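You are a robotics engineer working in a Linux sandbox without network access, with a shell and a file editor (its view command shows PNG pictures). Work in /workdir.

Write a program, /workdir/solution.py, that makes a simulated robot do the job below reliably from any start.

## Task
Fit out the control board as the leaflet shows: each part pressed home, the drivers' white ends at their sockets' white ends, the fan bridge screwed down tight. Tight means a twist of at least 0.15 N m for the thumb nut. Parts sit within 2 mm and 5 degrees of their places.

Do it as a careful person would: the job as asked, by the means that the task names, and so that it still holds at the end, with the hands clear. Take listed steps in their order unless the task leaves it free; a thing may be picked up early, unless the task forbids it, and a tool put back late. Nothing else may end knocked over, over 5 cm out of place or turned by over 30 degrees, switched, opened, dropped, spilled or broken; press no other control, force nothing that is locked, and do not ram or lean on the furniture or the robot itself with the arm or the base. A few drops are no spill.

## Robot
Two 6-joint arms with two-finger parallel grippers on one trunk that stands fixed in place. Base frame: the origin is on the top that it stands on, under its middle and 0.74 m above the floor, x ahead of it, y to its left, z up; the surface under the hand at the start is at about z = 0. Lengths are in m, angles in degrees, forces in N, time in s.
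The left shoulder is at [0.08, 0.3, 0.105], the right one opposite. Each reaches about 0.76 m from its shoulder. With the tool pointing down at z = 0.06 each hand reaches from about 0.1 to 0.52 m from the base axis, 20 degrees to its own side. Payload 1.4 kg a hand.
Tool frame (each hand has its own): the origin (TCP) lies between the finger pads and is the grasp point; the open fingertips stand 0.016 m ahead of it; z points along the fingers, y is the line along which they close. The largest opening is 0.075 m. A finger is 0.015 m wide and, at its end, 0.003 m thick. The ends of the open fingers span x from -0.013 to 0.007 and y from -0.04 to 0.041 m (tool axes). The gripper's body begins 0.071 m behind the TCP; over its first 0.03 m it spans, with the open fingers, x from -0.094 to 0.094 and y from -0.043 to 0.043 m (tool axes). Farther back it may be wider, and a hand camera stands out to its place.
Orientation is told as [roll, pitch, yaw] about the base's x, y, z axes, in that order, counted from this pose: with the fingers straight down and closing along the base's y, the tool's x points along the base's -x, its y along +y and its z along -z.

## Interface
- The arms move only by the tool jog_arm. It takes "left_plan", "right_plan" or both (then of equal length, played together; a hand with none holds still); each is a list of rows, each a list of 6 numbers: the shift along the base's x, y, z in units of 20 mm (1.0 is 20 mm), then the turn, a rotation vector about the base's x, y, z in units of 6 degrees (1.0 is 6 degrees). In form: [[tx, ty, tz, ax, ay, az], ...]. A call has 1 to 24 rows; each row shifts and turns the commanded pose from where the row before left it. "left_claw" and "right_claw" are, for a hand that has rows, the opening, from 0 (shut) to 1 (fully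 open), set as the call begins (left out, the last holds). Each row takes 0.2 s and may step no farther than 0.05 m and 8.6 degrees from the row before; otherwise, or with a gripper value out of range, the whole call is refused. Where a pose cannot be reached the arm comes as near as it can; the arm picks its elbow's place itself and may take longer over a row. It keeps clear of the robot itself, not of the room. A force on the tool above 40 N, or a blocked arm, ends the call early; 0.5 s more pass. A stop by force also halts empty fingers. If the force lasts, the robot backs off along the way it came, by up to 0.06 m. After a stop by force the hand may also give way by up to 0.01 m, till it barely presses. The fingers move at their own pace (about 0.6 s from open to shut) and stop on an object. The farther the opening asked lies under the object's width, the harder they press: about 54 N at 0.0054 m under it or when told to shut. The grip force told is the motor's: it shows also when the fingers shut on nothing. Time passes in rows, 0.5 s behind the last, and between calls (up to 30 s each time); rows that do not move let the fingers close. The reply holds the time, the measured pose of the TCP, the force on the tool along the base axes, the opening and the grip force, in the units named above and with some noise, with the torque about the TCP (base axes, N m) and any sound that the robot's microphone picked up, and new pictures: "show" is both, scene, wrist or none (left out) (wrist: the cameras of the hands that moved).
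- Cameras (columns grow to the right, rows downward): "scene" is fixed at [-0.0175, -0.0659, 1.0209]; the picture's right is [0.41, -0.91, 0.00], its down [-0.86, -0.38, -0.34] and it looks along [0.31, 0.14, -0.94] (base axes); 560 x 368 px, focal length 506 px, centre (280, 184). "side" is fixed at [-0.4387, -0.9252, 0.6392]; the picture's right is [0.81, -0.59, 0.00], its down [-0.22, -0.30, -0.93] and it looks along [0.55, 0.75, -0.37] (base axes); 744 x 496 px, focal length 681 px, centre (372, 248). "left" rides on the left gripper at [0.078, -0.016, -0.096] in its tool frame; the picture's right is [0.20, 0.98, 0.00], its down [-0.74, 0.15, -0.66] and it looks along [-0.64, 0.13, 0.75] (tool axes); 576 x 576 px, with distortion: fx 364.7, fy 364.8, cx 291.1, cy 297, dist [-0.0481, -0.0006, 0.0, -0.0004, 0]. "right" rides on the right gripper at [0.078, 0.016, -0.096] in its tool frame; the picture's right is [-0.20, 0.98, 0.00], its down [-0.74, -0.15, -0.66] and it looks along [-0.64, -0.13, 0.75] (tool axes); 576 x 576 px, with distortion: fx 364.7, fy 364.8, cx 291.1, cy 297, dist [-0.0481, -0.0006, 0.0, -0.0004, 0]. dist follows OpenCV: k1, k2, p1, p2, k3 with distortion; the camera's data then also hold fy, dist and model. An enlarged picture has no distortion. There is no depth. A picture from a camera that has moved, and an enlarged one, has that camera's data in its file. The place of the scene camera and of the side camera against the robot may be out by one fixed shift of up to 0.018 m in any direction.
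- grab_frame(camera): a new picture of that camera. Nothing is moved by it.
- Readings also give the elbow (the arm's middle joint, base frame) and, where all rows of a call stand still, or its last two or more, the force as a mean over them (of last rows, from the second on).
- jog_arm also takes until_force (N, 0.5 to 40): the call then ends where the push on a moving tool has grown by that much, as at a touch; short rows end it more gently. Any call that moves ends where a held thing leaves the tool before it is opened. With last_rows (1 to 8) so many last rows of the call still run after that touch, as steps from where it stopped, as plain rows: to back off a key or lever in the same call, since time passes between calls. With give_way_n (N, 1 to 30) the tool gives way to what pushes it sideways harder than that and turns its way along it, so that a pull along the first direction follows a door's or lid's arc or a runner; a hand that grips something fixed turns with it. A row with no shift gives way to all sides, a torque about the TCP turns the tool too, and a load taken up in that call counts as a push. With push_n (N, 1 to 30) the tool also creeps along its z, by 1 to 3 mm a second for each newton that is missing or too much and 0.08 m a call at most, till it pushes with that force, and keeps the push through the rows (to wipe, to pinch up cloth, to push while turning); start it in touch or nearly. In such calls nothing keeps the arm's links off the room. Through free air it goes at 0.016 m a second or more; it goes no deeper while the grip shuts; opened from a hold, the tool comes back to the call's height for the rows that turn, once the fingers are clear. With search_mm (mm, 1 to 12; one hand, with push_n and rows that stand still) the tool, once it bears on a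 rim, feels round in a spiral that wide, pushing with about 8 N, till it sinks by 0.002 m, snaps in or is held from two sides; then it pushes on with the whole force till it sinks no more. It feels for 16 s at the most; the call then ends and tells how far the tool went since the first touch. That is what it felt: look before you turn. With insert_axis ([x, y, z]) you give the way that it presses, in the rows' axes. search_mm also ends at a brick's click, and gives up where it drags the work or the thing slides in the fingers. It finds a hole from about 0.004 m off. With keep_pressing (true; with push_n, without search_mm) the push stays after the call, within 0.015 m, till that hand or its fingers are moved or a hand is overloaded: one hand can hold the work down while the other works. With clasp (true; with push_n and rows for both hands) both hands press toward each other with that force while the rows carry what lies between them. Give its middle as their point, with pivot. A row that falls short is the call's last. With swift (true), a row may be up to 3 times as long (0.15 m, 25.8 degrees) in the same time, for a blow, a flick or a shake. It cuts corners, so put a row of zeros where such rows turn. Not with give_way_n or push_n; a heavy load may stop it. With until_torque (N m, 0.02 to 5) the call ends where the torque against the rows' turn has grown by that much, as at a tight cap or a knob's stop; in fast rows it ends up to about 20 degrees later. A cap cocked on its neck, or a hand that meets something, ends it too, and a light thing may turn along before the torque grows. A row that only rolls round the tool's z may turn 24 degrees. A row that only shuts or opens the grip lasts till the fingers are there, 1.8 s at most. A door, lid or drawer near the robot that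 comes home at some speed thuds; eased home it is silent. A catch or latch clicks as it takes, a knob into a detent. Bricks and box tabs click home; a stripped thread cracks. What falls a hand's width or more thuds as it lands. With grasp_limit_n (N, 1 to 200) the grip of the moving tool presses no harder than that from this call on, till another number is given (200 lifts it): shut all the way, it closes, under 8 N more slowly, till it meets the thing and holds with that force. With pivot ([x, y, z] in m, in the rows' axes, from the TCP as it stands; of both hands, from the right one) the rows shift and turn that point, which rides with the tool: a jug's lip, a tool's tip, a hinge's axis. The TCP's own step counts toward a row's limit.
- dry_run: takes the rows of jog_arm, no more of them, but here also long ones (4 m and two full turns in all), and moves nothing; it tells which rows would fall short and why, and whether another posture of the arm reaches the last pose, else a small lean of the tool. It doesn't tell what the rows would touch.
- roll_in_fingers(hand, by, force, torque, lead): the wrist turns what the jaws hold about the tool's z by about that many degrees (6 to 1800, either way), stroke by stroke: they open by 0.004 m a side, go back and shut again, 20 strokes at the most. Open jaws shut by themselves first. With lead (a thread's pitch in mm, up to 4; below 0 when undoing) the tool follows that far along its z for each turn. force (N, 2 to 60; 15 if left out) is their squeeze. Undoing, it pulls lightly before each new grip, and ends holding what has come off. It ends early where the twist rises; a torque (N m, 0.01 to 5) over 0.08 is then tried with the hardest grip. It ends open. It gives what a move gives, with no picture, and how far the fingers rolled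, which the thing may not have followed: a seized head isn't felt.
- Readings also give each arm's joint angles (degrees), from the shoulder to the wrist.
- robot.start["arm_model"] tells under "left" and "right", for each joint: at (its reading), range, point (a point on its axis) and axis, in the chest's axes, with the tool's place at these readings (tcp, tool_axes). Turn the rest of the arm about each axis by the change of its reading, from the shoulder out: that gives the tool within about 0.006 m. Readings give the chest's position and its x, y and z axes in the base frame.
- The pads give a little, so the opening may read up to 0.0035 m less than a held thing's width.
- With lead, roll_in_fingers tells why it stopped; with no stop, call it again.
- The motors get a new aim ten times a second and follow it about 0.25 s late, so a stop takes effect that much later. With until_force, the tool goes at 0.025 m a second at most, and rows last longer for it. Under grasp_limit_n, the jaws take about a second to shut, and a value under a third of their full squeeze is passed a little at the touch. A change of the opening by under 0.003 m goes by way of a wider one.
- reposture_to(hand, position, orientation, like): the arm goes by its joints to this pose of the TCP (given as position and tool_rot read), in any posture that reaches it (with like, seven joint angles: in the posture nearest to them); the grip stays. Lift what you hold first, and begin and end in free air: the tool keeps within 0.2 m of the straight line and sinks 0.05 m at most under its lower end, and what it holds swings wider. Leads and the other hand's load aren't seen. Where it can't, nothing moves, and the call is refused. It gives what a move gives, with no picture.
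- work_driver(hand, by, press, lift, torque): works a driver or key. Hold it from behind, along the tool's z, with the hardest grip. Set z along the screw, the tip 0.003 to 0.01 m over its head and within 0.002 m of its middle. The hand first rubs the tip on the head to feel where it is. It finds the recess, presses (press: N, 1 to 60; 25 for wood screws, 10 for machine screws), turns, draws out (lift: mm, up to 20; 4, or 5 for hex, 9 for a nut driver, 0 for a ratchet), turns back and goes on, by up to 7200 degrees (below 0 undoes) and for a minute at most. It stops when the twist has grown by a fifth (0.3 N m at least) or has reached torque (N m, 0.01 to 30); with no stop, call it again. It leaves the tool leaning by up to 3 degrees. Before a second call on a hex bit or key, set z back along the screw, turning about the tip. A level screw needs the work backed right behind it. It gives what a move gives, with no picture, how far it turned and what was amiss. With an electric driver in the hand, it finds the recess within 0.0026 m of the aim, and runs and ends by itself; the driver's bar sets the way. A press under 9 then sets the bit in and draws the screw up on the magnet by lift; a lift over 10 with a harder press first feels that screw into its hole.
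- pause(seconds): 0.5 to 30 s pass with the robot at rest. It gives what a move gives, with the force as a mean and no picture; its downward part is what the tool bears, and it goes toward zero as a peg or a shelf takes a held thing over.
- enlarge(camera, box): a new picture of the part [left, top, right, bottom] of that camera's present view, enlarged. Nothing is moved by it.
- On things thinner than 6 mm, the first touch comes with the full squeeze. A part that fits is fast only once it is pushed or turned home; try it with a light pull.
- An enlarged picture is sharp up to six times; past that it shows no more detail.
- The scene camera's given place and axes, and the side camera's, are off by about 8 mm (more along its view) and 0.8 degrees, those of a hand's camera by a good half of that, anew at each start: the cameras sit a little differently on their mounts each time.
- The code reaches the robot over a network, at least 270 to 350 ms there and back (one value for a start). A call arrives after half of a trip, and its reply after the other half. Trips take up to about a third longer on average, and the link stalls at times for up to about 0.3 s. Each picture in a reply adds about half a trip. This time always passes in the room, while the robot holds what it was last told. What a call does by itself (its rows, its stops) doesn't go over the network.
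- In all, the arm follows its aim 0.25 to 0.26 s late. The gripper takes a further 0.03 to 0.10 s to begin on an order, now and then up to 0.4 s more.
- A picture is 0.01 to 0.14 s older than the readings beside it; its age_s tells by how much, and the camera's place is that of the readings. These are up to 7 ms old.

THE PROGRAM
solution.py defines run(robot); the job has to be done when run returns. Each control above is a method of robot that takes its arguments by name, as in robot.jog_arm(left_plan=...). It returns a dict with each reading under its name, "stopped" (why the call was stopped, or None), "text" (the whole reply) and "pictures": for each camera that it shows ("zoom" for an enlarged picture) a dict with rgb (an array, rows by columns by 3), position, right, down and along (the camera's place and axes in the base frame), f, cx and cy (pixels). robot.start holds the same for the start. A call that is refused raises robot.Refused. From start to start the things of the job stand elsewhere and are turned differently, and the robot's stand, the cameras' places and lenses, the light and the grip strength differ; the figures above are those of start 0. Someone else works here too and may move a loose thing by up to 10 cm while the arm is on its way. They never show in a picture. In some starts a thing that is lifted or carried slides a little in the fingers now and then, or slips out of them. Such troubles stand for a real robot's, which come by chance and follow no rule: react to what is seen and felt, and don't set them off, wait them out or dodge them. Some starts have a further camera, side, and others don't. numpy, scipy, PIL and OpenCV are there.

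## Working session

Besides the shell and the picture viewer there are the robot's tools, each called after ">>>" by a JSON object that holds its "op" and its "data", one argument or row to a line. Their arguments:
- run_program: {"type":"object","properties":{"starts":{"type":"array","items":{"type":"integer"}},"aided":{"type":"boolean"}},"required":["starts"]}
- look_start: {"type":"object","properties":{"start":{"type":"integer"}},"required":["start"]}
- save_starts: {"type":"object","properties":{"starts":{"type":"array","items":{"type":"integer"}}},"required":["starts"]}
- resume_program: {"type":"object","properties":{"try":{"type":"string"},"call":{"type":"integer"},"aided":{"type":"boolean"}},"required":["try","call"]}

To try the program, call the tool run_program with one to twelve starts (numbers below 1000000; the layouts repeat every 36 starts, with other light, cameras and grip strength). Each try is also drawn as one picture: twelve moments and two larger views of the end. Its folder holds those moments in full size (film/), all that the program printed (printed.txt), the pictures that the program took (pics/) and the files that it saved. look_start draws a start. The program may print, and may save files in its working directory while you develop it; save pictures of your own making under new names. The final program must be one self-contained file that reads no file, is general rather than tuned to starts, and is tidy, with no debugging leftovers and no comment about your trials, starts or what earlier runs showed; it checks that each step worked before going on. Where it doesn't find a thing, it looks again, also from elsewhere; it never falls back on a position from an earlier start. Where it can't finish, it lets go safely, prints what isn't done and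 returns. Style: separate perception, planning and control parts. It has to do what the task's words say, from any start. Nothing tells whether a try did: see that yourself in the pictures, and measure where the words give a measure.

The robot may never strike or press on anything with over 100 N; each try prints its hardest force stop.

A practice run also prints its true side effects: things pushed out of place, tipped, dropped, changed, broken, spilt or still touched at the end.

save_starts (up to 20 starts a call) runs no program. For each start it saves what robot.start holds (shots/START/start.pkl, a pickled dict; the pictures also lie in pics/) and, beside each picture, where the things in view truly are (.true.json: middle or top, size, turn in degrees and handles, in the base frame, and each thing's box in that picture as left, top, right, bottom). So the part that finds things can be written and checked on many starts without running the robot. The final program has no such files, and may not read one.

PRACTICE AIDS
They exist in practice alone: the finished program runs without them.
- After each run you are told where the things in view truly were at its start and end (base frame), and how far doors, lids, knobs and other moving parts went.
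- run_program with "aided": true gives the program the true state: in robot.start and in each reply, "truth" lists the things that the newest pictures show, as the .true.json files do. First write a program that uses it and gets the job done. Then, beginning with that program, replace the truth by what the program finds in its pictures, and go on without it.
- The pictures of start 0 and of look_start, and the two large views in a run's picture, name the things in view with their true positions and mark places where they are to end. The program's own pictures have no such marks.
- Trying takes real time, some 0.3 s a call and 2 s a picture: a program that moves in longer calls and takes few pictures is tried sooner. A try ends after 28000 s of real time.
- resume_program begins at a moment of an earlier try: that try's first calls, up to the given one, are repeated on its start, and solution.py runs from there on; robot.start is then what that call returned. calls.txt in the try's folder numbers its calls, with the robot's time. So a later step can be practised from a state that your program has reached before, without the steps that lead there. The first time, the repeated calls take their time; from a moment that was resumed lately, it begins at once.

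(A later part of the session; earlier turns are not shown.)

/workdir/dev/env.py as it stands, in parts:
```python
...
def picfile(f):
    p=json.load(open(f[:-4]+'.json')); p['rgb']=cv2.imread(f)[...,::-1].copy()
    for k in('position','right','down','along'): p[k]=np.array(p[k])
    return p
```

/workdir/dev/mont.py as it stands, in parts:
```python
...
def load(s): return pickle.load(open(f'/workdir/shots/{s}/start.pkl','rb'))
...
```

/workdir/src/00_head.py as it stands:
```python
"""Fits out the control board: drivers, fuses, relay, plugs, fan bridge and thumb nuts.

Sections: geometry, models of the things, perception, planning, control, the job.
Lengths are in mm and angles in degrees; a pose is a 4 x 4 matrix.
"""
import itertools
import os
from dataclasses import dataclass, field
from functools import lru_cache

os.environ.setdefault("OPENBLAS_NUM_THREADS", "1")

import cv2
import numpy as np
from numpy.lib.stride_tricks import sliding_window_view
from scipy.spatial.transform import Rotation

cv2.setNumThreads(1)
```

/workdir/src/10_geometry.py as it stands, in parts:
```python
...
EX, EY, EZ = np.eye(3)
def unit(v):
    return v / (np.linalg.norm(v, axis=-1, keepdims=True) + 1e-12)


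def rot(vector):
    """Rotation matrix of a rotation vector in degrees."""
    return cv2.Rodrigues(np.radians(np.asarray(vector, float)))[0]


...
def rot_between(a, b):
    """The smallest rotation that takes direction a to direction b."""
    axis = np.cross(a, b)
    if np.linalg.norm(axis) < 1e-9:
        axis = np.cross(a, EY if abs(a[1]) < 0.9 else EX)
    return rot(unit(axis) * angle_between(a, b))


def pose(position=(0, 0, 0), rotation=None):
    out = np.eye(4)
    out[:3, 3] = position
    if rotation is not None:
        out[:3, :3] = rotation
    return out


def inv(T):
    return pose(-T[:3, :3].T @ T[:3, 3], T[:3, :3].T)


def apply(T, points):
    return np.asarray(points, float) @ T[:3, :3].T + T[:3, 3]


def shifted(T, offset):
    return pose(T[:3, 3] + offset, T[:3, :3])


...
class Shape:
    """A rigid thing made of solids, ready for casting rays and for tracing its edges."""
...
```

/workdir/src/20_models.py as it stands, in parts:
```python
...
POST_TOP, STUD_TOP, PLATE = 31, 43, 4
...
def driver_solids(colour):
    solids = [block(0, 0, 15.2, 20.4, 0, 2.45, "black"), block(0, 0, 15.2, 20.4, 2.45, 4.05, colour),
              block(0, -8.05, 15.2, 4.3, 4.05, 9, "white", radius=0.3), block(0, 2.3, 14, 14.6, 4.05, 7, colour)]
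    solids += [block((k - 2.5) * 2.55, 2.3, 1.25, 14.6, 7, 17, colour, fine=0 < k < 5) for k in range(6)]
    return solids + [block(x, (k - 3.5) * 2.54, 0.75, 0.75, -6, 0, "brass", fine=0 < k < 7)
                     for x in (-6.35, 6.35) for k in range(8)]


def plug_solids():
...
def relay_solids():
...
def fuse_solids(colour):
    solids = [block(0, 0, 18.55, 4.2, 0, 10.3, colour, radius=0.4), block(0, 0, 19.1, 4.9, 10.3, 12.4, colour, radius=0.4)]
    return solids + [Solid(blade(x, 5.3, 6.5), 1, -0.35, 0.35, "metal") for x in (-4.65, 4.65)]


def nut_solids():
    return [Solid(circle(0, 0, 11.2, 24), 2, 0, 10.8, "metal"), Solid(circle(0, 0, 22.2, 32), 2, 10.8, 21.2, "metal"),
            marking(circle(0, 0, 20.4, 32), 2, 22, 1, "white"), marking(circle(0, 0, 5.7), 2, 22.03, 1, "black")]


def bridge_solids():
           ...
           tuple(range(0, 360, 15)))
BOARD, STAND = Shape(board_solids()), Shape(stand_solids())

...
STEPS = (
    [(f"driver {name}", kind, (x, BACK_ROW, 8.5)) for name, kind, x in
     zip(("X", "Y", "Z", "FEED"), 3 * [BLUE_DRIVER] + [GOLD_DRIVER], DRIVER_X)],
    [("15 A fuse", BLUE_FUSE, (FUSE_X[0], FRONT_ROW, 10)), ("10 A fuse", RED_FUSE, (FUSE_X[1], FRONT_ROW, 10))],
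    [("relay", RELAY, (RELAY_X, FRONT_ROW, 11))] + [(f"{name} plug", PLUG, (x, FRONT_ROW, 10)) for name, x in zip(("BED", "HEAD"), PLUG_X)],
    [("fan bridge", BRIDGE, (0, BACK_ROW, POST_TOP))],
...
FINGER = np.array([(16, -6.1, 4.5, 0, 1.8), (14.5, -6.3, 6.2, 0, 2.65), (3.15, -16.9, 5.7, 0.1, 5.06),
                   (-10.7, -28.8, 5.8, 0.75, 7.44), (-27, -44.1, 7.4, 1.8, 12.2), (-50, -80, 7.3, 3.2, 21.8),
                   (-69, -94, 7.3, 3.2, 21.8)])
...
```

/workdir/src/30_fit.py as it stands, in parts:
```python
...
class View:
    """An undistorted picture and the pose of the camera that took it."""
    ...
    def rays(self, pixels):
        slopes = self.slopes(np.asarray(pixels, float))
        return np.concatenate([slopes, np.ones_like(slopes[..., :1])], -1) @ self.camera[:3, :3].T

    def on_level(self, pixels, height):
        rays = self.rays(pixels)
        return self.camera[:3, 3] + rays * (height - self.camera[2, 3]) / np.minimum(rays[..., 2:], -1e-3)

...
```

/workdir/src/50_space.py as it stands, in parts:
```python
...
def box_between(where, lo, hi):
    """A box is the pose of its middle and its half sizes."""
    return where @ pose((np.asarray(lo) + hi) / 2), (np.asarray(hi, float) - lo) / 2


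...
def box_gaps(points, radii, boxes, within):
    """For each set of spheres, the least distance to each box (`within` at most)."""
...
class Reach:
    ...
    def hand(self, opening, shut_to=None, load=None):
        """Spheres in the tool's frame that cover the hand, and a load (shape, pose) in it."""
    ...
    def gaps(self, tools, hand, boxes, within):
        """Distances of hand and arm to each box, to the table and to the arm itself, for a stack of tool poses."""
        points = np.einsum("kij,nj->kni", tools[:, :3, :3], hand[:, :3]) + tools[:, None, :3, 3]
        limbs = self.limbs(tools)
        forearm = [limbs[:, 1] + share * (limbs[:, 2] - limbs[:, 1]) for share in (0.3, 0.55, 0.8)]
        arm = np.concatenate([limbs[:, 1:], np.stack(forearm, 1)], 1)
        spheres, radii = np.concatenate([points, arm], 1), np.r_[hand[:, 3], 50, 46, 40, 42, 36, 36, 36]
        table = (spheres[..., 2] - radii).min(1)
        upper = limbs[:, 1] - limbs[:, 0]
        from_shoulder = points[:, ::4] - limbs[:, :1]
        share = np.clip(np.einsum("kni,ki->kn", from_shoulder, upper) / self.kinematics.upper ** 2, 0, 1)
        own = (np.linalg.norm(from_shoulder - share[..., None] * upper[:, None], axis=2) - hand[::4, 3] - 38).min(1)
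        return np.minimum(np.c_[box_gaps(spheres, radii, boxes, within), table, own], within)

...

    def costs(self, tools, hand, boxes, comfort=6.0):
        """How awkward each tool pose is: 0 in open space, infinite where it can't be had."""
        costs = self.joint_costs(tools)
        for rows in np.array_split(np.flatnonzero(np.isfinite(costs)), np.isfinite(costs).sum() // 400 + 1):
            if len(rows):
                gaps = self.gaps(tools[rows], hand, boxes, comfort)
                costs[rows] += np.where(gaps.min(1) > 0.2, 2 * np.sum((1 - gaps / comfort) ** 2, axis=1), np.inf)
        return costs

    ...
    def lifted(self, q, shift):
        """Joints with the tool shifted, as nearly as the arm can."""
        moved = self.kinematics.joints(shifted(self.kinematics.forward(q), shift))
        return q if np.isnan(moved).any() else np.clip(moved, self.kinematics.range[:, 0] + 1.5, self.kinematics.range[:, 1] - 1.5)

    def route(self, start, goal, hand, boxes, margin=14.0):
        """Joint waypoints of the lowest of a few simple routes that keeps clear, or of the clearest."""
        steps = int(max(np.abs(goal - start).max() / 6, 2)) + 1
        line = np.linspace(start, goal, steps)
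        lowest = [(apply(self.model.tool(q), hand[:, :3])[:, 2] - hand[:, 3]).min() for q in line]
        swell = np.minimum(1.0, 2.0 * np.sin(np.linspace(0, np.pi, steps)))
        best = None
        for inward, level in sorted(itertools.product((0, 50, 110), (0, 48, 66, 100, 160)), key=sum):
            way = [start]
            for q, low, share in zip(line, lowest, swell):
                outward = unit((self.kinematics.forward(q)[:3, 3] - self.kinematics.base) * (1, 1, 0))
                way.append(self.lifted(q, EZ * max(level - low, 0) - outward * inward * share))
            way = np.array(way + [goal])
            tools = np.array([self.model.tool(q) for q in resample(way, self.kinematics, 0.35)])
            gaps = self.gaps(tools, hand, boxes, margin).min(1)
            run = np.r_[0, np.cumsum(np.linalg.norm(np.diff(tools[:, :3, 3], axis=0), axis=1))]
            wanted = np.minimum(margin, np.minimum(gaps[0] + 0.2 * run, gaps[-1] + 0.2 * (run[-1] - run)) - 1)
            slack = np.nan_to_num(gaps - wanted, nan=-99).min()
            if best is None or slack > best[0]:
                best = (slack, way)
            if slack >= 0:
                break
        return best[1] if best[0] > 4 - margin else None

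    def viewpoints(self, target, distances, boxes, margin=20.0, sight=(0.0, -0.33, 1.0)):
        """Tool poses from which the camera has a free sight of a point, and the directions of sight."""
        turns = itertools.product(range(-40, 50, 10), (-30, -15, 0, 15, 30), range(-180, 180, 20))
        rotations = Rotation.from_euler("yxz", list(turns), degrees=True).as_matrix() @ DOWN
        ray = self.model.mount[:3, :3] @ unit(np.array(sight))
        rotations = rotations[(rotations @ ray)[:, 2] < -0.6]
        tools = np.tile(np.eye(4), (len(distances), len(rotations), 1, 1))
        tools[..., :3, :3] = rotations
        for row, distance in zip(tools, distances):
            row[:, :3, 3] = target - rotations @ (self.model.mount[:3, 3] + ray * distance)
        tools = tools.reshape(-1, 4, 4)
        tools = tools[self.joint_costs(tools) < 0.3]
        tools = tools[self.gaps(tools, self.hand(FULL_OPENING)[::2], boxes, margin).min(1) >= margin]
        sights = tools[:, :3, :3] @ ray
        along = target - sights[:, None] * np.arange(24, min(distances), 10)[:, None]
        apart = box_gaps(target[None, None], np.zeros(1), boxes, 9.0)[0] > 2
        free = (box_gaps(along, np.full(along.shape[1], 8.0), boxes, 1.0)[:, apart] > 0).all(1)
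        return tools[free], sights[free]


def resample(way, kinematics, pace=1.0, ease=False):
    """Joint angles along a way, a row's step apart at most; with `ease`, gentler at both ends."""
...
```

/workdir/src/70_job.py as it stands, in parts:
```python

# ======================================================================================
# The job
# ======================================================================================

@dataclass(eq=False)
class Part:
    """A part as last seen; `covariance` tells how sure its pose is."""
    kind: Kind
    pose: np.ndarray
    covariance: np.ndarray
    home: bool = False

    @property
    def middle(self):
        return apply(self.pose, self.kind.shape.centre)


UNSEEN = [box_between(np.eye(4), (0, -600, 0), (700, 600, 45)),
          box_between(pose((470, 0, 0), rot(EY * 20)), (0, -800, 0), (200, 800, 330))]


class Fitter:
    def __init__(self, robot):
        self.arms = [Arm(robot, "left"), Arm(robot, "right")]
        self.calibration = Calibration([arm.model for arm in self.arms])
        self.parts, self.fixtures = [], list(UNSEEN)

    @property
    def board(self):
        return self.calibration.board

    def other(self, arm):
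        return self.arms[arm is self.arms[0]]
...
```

```bash
cd /workdir; cat > tmp/x.py <<'E'
exec(open('/workdir/dev/env.py').read())
v=View(picfile('shots/0/pics/000_side.png')); e=v.camera[:3,3]
for px in((250,335),(112,50),(112,0),(250,385),(283,375),(222,365)):
    r=v.rays(np.array(px,float)); print(px,e-r*e[1]/r[1])
# leaflet corners
for px in((406,266),(549,330)):
    print(v.on_level(np.array(px,float),0))
E
python3 tmp/x.py; python3 - <<'E'
s=open('/workdir/src/50_space.py').read()
a=s.index('    def route('); b=s.index('    def viewpoints')
s=s[:a]+'''    def ways(self, start, goal, hand):
        """Ways from joints to joints: straight, then raised and drawn in more and more, then by detours."""
        steps = int(max(np.abs(goal - start).max() / 6, 2)) + 1
        swell = np.sin(np.linspace(0, np.pi, steps))[:, None]
        chance = np.random.default_rng(0)
        plain = [(np.zeros(6), *option) for option in sorted(itertools.product((0, 50, 110), (0, 48, 66, 100, 160)), key=sum)]
        detours = [(chance.normal(0, 8 + k / 4, 6), 0, 66) for k in range(60)]
        for bulge, inward, level in plain + detours:
            way = [start]
            for q, share in zip(np.linspace(start, goal, steps) + swell * bulge, np.minimum(2 * swell, 1)):
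                tool = self.model.tool(q)
                lowest = (apply(tool, hand[:, :3])[:, 2] - hand[:, 3]).min()
                outward = unit((tool[:3, 3] - self.kinematics.base) * (1, 1, 0))
                way.append(self.lifted(q, EZ * max(level - lowest, 0) - outward * inward * share))
            yield np.array(way + [goal])

    def route(self, start, goal, hand, boxes, margin=14.0):
        """The first way that keeps the margin, or else the clearest that will do."""
        best = (4 - margin, None)
        for way in self.ways(start, goal, hand):
            tools = np.array([self.model.tool(q) for q in resample(way, self.kinematics, 0.35)])
            gaps = self.gaps(tools, hand, boxes, margin).min(1)
            run = np.r_[0, np.cumsum(np.linalg.norm(np.diff(tools[:, :3, 3], axis=0), axis=1))]
            wanted = np.minimum(margin, np.minimum(gaps[0] + 0.2 * run, gaps[-1] + 0.2 * (run[-1] - run)) - 1)
            slack = np.nan_to_num(gaps - wanted, nan=-99).min()
            if slack >= 0:
                return way
            best = max(best, (slack, way), key=lambda option: option[0])
        return best[1]

'''+s[b:]
s=s.replace('''        return q if np.isnan(moved).any() else np.clip(moved, self.kinematics.range[:, 0] + 1.5, self.kinematics.range[:, 1] - 1.5)''','''        return np.clip(q if np.isnan(moved).any() else moved, *(self.kinematics.range + (1.5, -1.5)).T)''')
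open('/workdir/src/50_space.py','w').write(s)
E
```

```text
(250, 335) [-13.35   0.    80.47]
(112, 50) [-174.04    0.    548.08]
(112, 0) [-165.64    0.    608.08]
(250, 385) [-20.34  -0.   -14.49]
(283, 375) [ 43.71   0.   -18.63]
(222, 365) [-66.99   0.    42.16]
[494.82 215.07   0.  ]
[ 523.13 -189.67    0.  ]
```

```bash
cd /workdir; grep -n "def ways\|def route\|def lifted" src/50_space.py; grep -n "box_between(pose()" src/70_job.py; wc -l src/*.py
```

```text
114:    def lifted(self, q, shift):
119:    def ways(self, start, goal, hand):
135:    def route(self, start, goal, hand, boxes, margin=14.0):
44:        boxes += [box_between(pose(), (-55, -55, 0), (55, 55, 95)), box_between(pose(), (-120, -30, 0), (30, 30, 900))]
   18 src/00_head.py
  175 src/10_geometry.py
   74 src/15_kinematics.py
  178 src/20_models.py
  266 src/30_fit.py
  179 src/40_calibration.py
  179 src/50_space.py
  148 src/60_control.py
  111 src/70_job.py
 1328 total
```

```bash
cd /workdir; python3 - <<'E'
s=open('src/20_models.py').read()
a=s.index('@dataclass(eq=False)\nclass Kind'); b=s.index("BOARD, STAND =")
s=s[:a]+'''@dataclass(eq=False)
class Kind:
    """A sort of part.

    Each of its `holds` is a pair of faces for the fingers: the heading of the line across them, their
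    distance apart, their length, and their lower and upper edges. `pins` is how far the part goes into
    its place, `turns` are the turns about z that leave it the same, and `rests` the axes that may point
    up when it is set down. One that may only stand upright is only gripped from straight above.
    """
    name: str
    shape: Shape
    colour: str
    holds: tuple
    pins: float
    turns: tuple = (0,)
    rests: tuple = (EZ, EX, -EX, EY, -EY)


BLUE_DRIVER, GOLD_DRIVER = (Kind(f"{colour} driver", Shape(driver_solids(colour)), colour,
                                 ((0, 15.2, 19, 0, 14), (90, 20.4, 15, 0, 9)), 6) for colour in ("blue", "gold"))
BLUE_FUSE, RED_FUSE = (Kind(f"{name} fuse", Shape(fuse_solids(colour)), colour, ((0, 19.1, 4.6, 0, 12.4), (90, 4.9, 18, 0, 12.4)),
                            6.5, (0, 180), (EY, -EY)) for name, colour in (("blue", "sky"), ("red", "red")))
RELAY = Kind("relay", Shape(relay_solids()), "yellow", ((0, 22.6, 14, 0, 25), (90, 15.2, 21, 0, 25)), 9)
PLUG = Kind("plug", Shape(plug_solids()), "green", ((0, 17.1, 11.5, 0, 15), (90, 12.4, 16, 0, 15)), 7.9)
BRIDGE = Kind("fan bridge", Shape(bridge_solids()), "orange", ((90, 44.2, 30, 0, 6),), STUD_TOP - POST_TOP, (0, 180), (EZ,))
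NUT = Kind("thumb nut", Shape(nut_solids()), None, tuple((heading, 22.2, 10, 11, 21.5) for heading in range(0, 180, 15)),
           STUD_TOP - POST_TOP - PLATE, tuple(range(0, 360, 15)), (EZ,))
'''+s[b:]
open('src/20_models.py','w').write(s)
s=open('src/70_job.py').read()
s=s.replace("box_between(pose(), (-120, -30, 0), (30, 30, 900))","box_between(pose((0, 0, 60), rot(EY * -19)), (-25, -25, 0), (20, 25, 600))")
a=s.index('@dataclass(eq=False)\nclass Part'); b=s.index('UNSEEN =')
part=s[a:b]; s=s[:a]+s[b:]
open('src/70_job.py','w').write(s)
open('src/45_parts.py','w').write('''

# ======================================================================================
# Perception: the parts and what else lies about
# ======================================================================================

'''+part.rstrip()+'\n')
E
cat > src/55_grasps.py <<'E'


# ======================================================================================
# Planning: grasps, and setting a part down to grasp it anew
# ======================================================================================

SPARE_OPENING = 11.0
SET_DOWN_COST = 8.0


@dataclass
class Grasps:
    """Tool poses in a part's frame; those of one `family` differ by a shift only."""
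    poses: np.ndarray
    widths: np.ndarray
    costs: np.ndarray
    family: np.ndarray


@lru_cache(maxsize=None)
def grasps_of(kind):
    rows, upright = [], len(kind.rests) == 1
    leans = [0] if upright else np.arange(-180, 180, 5)
    places = np.array(list(itertools.product([0] if upright else np.arange(-12, 7, 1.5), np.arange(0, 19, 1.5))))
    for family, ((heading, width, length, bottom, top), flip, lean) in enumerate(itertools.product(kind.holds, (0, 180), leans)):
        closing = rot(EZ * (heading + flip)) @ EX
        approach = rot(closing * lean) @ -EZ
        R = np.column_stack([np.cross(closing, approach), closing, approach])
        grid = np.array(list(itertools.product(np.linspace(-0.47, 0.47, 15) * length, np.linspace(-0.47, 0.47, 15) * (top - bottom))))
        face = (np.outer(grid[:, 0], np.cross(EZ, closing)) + np.outer(grid[:, 1], EZ)) @ R
        x, z = face[:, 0] + places[:, :1], face[:, 2] + places[:, 1:]
        back, front = (np.interp(-z, -FINGER[:, 0], FINGER[:, k]) for k in (1, 2))
        on_pad = (z < 15.5) & (z > -6) & (x > back + 0.5) & (x < front - 0.5)
        share = on_pad.mean(1) + 1e-6
        askew = np.abs(on_pad @ grid[:, 0]) / (share * len(grid))
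        costs = (45 / (share * length * (top - bottom))) ** 2 + (askew / 4) ** 2 + 2.0 * (1 - share) ** 2
        costs += (min(abs(lean), 60) / 60) ** 2 + ((places[:, 1] - 9) / 14) ** 2
        for k in np.flatnonzero(costs < costs.min() + 3.5):
            origin = EZ * (top + bottom) / 2 - R @ (places[k, 0], 0, places[k, 1])
            rows.append((pose(origin, R), width, costs[k], family))
    return Grasps(*(np.array(column) for column in zip(*rows)))


def grasp_costs(reach, grasps, where, boxes, among=None, spare=SPARE_OPENING):
    """The cost of each grasp (or of those among them) on a part that has this pose."""
    costs = np.full(len(grasps.poses), np.inf)
    wanted = np.ones(len(costs), bool) if among is None else among
    wanted = wanted & np.isfinite(floor_costs(grasps, where))
    for width in np.unique(grasps.widths[wanted]):
        rows = np.flatnonzero(wanted & (grasps.widths == width))
        costs[rows] = reach.costs(where @ grasps.poses[rows], reach.hand(width + spare, width), boxes)
    return costs


def floor_costs(grasps, where):
    """The part of each grasp's cost that comes from the table alone, roughly."""
    corners = np.array([(-6.3, 15.5, 0), (6.2, 15, 0), (-80, -50, 3), (-94, -69, 3), (86, -89, 3), (104, -110, 4)])
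    up = (where @ grasps.poses)[:, 2]
    gaps = (up[:, [0, 2]] @ corners[:, :2].T + up[:, 3:] - corners[:, 2]).min(1)
    return np.where(gaps > 0.2, 2 * np.maximum(1 - gaps / 6, 0) ** 2, np.inf)


def resting_pose(kind, spot, up, heading):
    R = rot(EZ * heading) @ rot_between(up, EZ)
    middle = R @ kind.shape.centre
    return pose((spot[0] - middle[0], spot[1] - middle[1], -(kind.shape.corners @ R[2]).min()), R)


@dataclass
class Move:
    """One arm takes a part with this grasp and leaves it at the target; `cost` counts later moves too."""
    cost: float
    arm: int
    grasp: int
    target: np.ndarray
    final: bool


class MovePlanner:
    """Finds the next move of a part toward its place; `boxes` holds the obstacles for each arm."""

    def __init__(self, reaches, kind, boxes, spots):
        self.reaches, self.kind, self.boxes, self.spots = reaches, kind, boxes, spots
        self.grasps = grasps_of(kind)

    def taking(self, where):
        """Cost of taking the part from this pose, by arm and grasp."""
        return np.array([grasp_costs(reach, self.grasps, where, boxes) for reach, boxes in zip(self.reaches, self.boxes)])

    def seating(self, seat):
        """Cost of bringing the part into its place, by arm and grasp, and the pose that it then has."""
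        goals = [seat @ pose(rotation=rot(EZ * turn)) for turn in self.kind.turns]
        costs = []
        for goal, (reach, boxes) in itertools.product(goals, zip(self.reaches, self.boxes)):
            home = grasp_costs(reach, self.grasps, goal, boxes, spare=5)
            partly = grasp_costs(reach, self.grasps, shifted(goal, EZ * (self.kind.pins - 4)), boxes, ~np.isfinite(home), 5)
            costs.append(np.minimum(home, partly + 4))
        costs = np.array(costs).reshape(len(goals), len(self.reaches), -1)
        return costs.min(0), np.array(goals)[costs.argmin(0)]

    def through(self, values, rests):
        """The cheapest way to each resting pose, given what each arm's grasps have cost so far."""
        moves = []
        for up in rests:
            poses = np.array([resting_pose(self.kind, spot, up, heading) for spot in self.spots for heading in range(0, 360, 20)])
            costs = np.full((len(poses),) + values.shape, np.inf, np.float32)
            for arm, (reach, boxes) in enumerate(zip(self.reaches, self.boxes)):
                total = values[arm] + self.grasps.costs + floor_costs(self.grasps, poses[0])
                order = np.argsort(total)[:np.isfinite(total).sum()]
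                chosen = order[np.unique(self.grasps.family[order], return_index=True)[1]]
                for width in np.unique(self.grasps.widths[chosen]):
                    rows = chosen[self.grasps.widths[chosen] == width]
                    tools = (poses[:, None] @ self.grasps.poses[rows]).reshape(-1, 4, 4)
                    found = reach.costs(tools, reach.hand(width + SPARE_OPENING)[::-3], boxes, comfort=16, table=False)
                    costs[:, arm, rows] = found.reshape(len(poses), -1) + total[rows]
            for where, table in zip(poses, costs):
                arm, grasp = np.unravel_index(table.argmin(), table.shape)
                moves.append(Move(float(table[arm, grasp]) + SET_DOWN_COST, arm, grasp, where, False))
        return moves

    def aside(self, where):
        """The cheapest move that sets the part down elsewhere."""
        moves = self.through(self.taking(where), self.kind.rests)
        return min(moves, key=lambda move: move.cost + 3 * (1 - move.target[2, 2]), default=None)

    def toward(self, where, seat):
        """The first move of the cheapest plan of up to three moves; its cost is infinite if there is none."""
        taking = self.taking(where)
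        seating, goals = self.seating(seat)
        direct = taking + self.grasps.costs + seating
        arm, grasp = np.unravel_index(direct.argmin(), direct.shape)
        best = Move(direct[arm, grasp], arm, grasp, goals[arm, grasp], True)
        if best.cost < 1.5 * SET_DOWN_COST or not self.spots:
            return best
        firsts, lasts = self.through(taking, self.kind.rests), self.through(seating, self.kind.rests)
        onward = [last.cost - SET_DOWN_COST for last in lasts]
        for first, rest in zip(firsts, onward):
            best = min(best, replace(first, cost=first.cost + rest), key=lambda move: move.cost)
        if best.cost > 3.5 * SET_DOWN_COST:
            for first in sorted(firsts, key=lambda move: move.cost)[:30:3]:
                if first.cost < np.inf:
                    seconds = self.through(self.taking(first.target), self.kind.rests[:1])
                    rest = min(second.cost + rest for second, rest in zip(seconds, onward))
                    best = min(best, replace(first, cost=first.cost + rest), key=lambda move: move.cost)
        return best


def free_spots(boxes, near, radius, clutter=(), count=4):
    """Places on the table with most room round them, some way apart, where a part of this radius can lie."""
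    grid = np.array(list(itertools.product(range(130, 460, 15), range(-330, 331, 15), [2.0])))
    room = box_gaps(grid[:, None], np.zeros(1), boxes, radius + 90).min(1)
    if len(clutter):
        room = np.minimum(room, np.linalg.norm(grid[:, None, :2] - clutter, axis=2).min(1) + 10)
    worth = np.where(room > radius + 16, room - 0.1 * np.linalg.norm(grid - near, axis=1), -np.inf)
    spots = []
    while len(spots) < count and worth.max() > -np.inf:
        spots.append(grid[worth.argmax()])
        worth[np.linalg.norm(grid - spots[-1], axis=1) < 85] = -np.inf
    return spots
E
sed -i 's/from dataclasses import dataclass, field/from dataclasses import dataclass, replace/' src/00_head.py
python3 - <<'E'
s=open('/workdir/src/50_space.py').read()
s=s.replace("def costs(self, tools, hand, boxes, comfort=6.0):","def costs(self, tools, hand, boxes, comfort=6.0, table=True):")
s=s.replace("gaps = self.gaps(tools[rows], hand, boxes, comfort)\n","gaps = self.gaps(tools[rows], hand, boxes, comfort)[:, :None if table else -1]\n")
s=s.replace("box_gaps(spheres, radii, boxes, within), table, own]","box_gaps(spheres, radii, boxes, within), own, table]").replace("to each box, to the table and to the arm itself","to each box, to the arm itself and to the table")
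open('/workdir/src/50_space.py','w').write(s)
E
cat > tmp/x.py <<'E'
exec(open('/workdir/dev/env.py').read())
st=pickle.load(open('shots/0/start.pkl','rb')); F=Fitter(NS(start=st)); F.calibration.board=pose((345,0,15.6),rot(EZ*-90))
F.fixtures=[box_between(pose((500,0,0),rot(EY*25)),(0,-200,0),(100,200,300))]
def describe(k,T,m):
    G=grasps_of(k); g=G.poses[m.grasp]; a=T@g; b=m.target@g
    lean=lambda t: np.degrees(np.arcsin(t[2,0])).round()
    return 'cost %.1f arm %d final %d w %.0f q %.1f pick lean %d place lean %d up %s at %s centre %s'%(m.cost,m.arm,m.final,G.widths[m.grasp],G.costs[m.grasp],lean(a),lean(b),m.target[2,:3].round(),m.target[:2,3].round(),apply(inv(g),[0,0,0]).round(1))
seats={k:F.board@pose(p) for step in STEPS for n,k,p in step}
for k,ups in ((BLUE_DRIVER,(EZ,EX,-EZ)),(RED_FUSE,(EY,)),(PLUG,(EZ,EY,-EY)),(RELAY,(EY,-EY)),(NUT,(EZ,)),(BRIDGE,(EZ,))):
    t=time.time(); print(k.name,len(grasps_of(k).poses),'%.1f'%(time.time()-t))
    for up in ups:
      for h in (20,130,250):
        spot=(400,200) if k in(BLUE_DRIVER,BRIDGE) else (420,-200); T=resting_pose(k,spot,up,h); t=time.time()
        B=[F.boxes(a) for a in F.arms]
        P=MovePlanner([a.reach for a in F.arms],k,B,free_spots(B[0],T[:3,3],k.shape.reach)); m=P.toward(T,seats[k])
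        print('  ',up,h,describe(k,T,m),'t %.1f'%(time.time()-t),flush=True)
print(P.spots)
E
python3 tmp/x.py
```

```text
blue driver 42284 0.8
   [0. 0. 1.] 20 cost 2.0 arm 0 final 1 w 20 q 1.3 pick lean 0 place lean 0 up [0. 0. 1.] at [375. -15.] centre [-1.5  0.  19.5] t 5.3
   [0. 0. 1.] 130 cost 9.0 arm 0 final 0 w 15 q 0.2 pick lean 5 place lean 5 up [ 0. -0.  1.] at [385. 210.] centre [-3.6  0.  16. ] t 6.4
   [0. 0. 1.] 250 cost 0.9 arm 0 final 1 w 15 q 0.7 pick lean 0 place lean 0 up [0. 0. 1.] at [375. -15.] centre [-1.5  0.  20.5] t 5.1
   [1. 0. 0.] 20 cost 11.4 arm 0 final 0 w 20 q 1.6 pick lean 0 place lean 0 up [1. 0. 0.] at [390. 210.] centre [-6.  0. 12.] t 7.9
   [1. 0. 0.] 130 cost 11.4 arm 0 final 0 w 20 q 1.6 pick lean 0 place lean 0 up [1. 0. 0.] at [343. 290.] centre [ 4.5  0.  12. ] t 7.8
   [1. 0. 0.] 250 cost 11.3 arm 0 final 0 w 20 q 1.9 pick lean 40 place lean 40 up [1. 0. 0.] at [343. 290.] centre [-2.6  0.  14.9] t 8.3
   [-0. -0. -1.] 20 cost 12.0 arm 1 final 0 w 20 q 1.2 pick lean -40 place lean 0 up [ 0. -1.  0.] at [338. 280.] centre [-2.9  0.   7.1] t 5.7
   [-0. -0. -1.] 130 cost 11.8 arm 0 final 0 w 20 q 2.0 pick lean -50 place lean 40 up [1. 0. 0.] at [343. 290.] centre [-4.9  0.  10.6] t 5.7
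   [-0. -0. -1.] 250 cost 11.9 arm 0 final 0 w 20 q 1.1 pick lean 35 place lean 0 up [ 0. -1.  0.] at [293. 205.] centre [-1.9  0.   5.3] t 6.0
red fuse 39028 0.8
   [0. 1. 0.] 20 cost 6.5 arm 1 final 1 w 19 q 3.1 pick lean 40 place lean -50 up [0. 0. 1.] at [317. -30.] centre [-2.8  0.  16. ] t 7.7
   [0. 1. 0.] 130 cost 20.3 arm 1 final 0 w 19 q 3.8 pick lean 0 place lean 0 up [0. 1. 0.] at [ 385. -207.] centre [ 6.2  0.  15. ] t 7.1
   [0. 1. 0.] 250 cost 20.3 arm 1 final 0 w 19 q 3.8 pick lean 0 place lean 0 up [0. 1. 0.] at [ 400. -222.] centre [-6.2  0.  15. ] t 7.1
plug 44412 0.8
   [0. 0. 1.] 20 cost 0.7 arm 1 final 1 w 17 q 0.6 pick lean -5 place lean -5 up [0. 0. 1.] at [317.  36.] centre [ 0.7 -0.  21. ] t 5.2
   [0. 0. 1.] 130 cost 0.7 arm 1 final 1 w 12 q 0.4 pick lean 0 place lean 0 up [0. 0. 1.] at [317.  36.] centre [-1.5  0.  19.5] t 5.1
   [0. 0. 1.] 250 cost 0.7 arm 1 final 1 w 17 q 0.6 pick lean -5 place lean -5 up [0. 0. 1.] at [317.  36.] centre [ 0.7 -0.  21. ] t 4.4
   [0. 1. 0.] 20 cost 10.8 arm 1 final 0 w 17 q 1.4 pick lean 40 place lean -50 up [ 0. -0.  1.] at [ 385. -210.] centre [ 1.2  0.  16.8] t 7.4
   [0. 1. 0.] 130 cost 11.3 arm 1 final 0 w 17 q 1.8 pick lean -5 place lean 0 up [1. 0. 0.] at [ 297. -207.] centre [ 6.   0.  12.8] t 7.4
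   [0. 1. 0.] 250 cost 11.3 arm 0 final 0 w 17 q 1.6 pick lean -45 place lean 0 up [-1.  0.  0.] at [ 340. -289.] centre [-2.3 -0.  17.3] t 8.1
   [-0. -1. -0.] 20 cost 6.6 arm 1 final 1 w 17 q 3.8 pick lean -40 place lean 50 up [0. 0. 1.] at [317.  36.] centre [-8.7  0.  22.8] t 6.5
   [-0. -1. -0.] 130 cost 3.7 arm 1 final 1 w 17 q 2.6 pick lean -45 place lean 45 up [0. 0. 1.] at [317.  36.] centre [-5.3  0.  21.8] t 6.3
   [-0. -1. -0.] 250 cost 11.3 arm 1 final 0 w 17 q 1.8 pick lean -5 place lean 0 up [1. 0. 0.] at [ 298. -211.] centre [ 6.   0.  12.8] t 6.8
relay 45784 0.8
   [0. 1. 0.] 20 cost 10.1 arm 1 final 0 w 23 q 1.4 pick lean 40 place lean -50 up [ 0. -0.  1.] at [ 385. -210.] centre [ 2.1  0.  17. ] t 5.9
   [0. 1. 0.] 130 cost 11.0 arm 1 final 0 w 23 q 2.2 pick lean -15 place lean 0 up [1. 0. 0.] at [ 314. -248.] centre [18.1  0.   7.3] t 4.9
   [0. 1. 0.] 250 cost 10.8 arm 1 final 0 w 23 q 1.9 pick lean -45 place lean 45 up [ 0. -0.  1.] at [ 385. -210.] centre [-8.8  0.  22.3] t 5.8
   [-0. -1. -0.] 20 cost 4.5 arm 0 final 1 w 23 q 2.6 pick lean -40 place lean 50 up [0. 0. 1.] at [317. -66.] centre [-15.6   0.   26. ] t 4.7
   [-0. -1. -0.] 130 cost 10.8 arm 1 final 0 w 23 q 1.9 pick lean -45 place lean 45 up [ 0. -0.  1.] at [ 385. -210.] centre [-8.8  0.  22.3] t 6.0
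   [-0. -1. -0.] 250 cost 10.7 arm 1 final 0 w 23 q 2.2 pick lean 5 place lean 0 up [1. 0. 0.] at [ 318. -258.] centre [ 5.  -0.  13.1] t 7.2
thumb nut 288 0.0
   [0. 0. 1.] 20 cost 0.2 arm 1 final 1 w 22 q 0.2 pick lean 0 place lean 0 up [0. 0. 1.] at [375. -76.] centre [ 0.   0.  25.2] t 1.1
   [0. 0. 1.] 130 cost 0.2 arm 1 final 1 w 22 q 0.2 pick lean 0 place lean 0 up [0. 0. 1.] at [375. -76.] centre [ 0.   0.  25.2] t 1.1
   [0. 0. 1.] 250 cost 0.2 arm 1 final 1 w 22 q 0.2 pick lean 0 place lean 0 up [0. 0. 1.] at [375. -76.] centre [ 0.   0.  25.2] t 1.1
fan bridge 22 0.0
   [0. 0. 1.] 20 cost 3.8 arm 0 final 1 w 44 q 2.6 pick lean 0 place lean 0 up [0. 0. 1.] at [375.   0.] centre [ 0.  0. 18.] t 0.0
   [0. 0. 1.] 130 cost 3.8 arm 0 final 1 w 44 q 2.6 pick lean 0 place lean 0 up [0. 0. 1.] at [375.   0.] centre [ 0.  0. 18.] t 0.0
   [0. 0. 1.] 250 cost 3.8 arm 0 final 1 w 44 q 2.6 pick lean 0 place lean 0 up [0. 0. 1.] at [375.   0.] centre [ 0.  0. 18.] t 0.0
[array([340., 285.,   2.]), array([415., 330.,   2.]), array([265., 330.,   2.]), array([265., 240.,   2.])]
```

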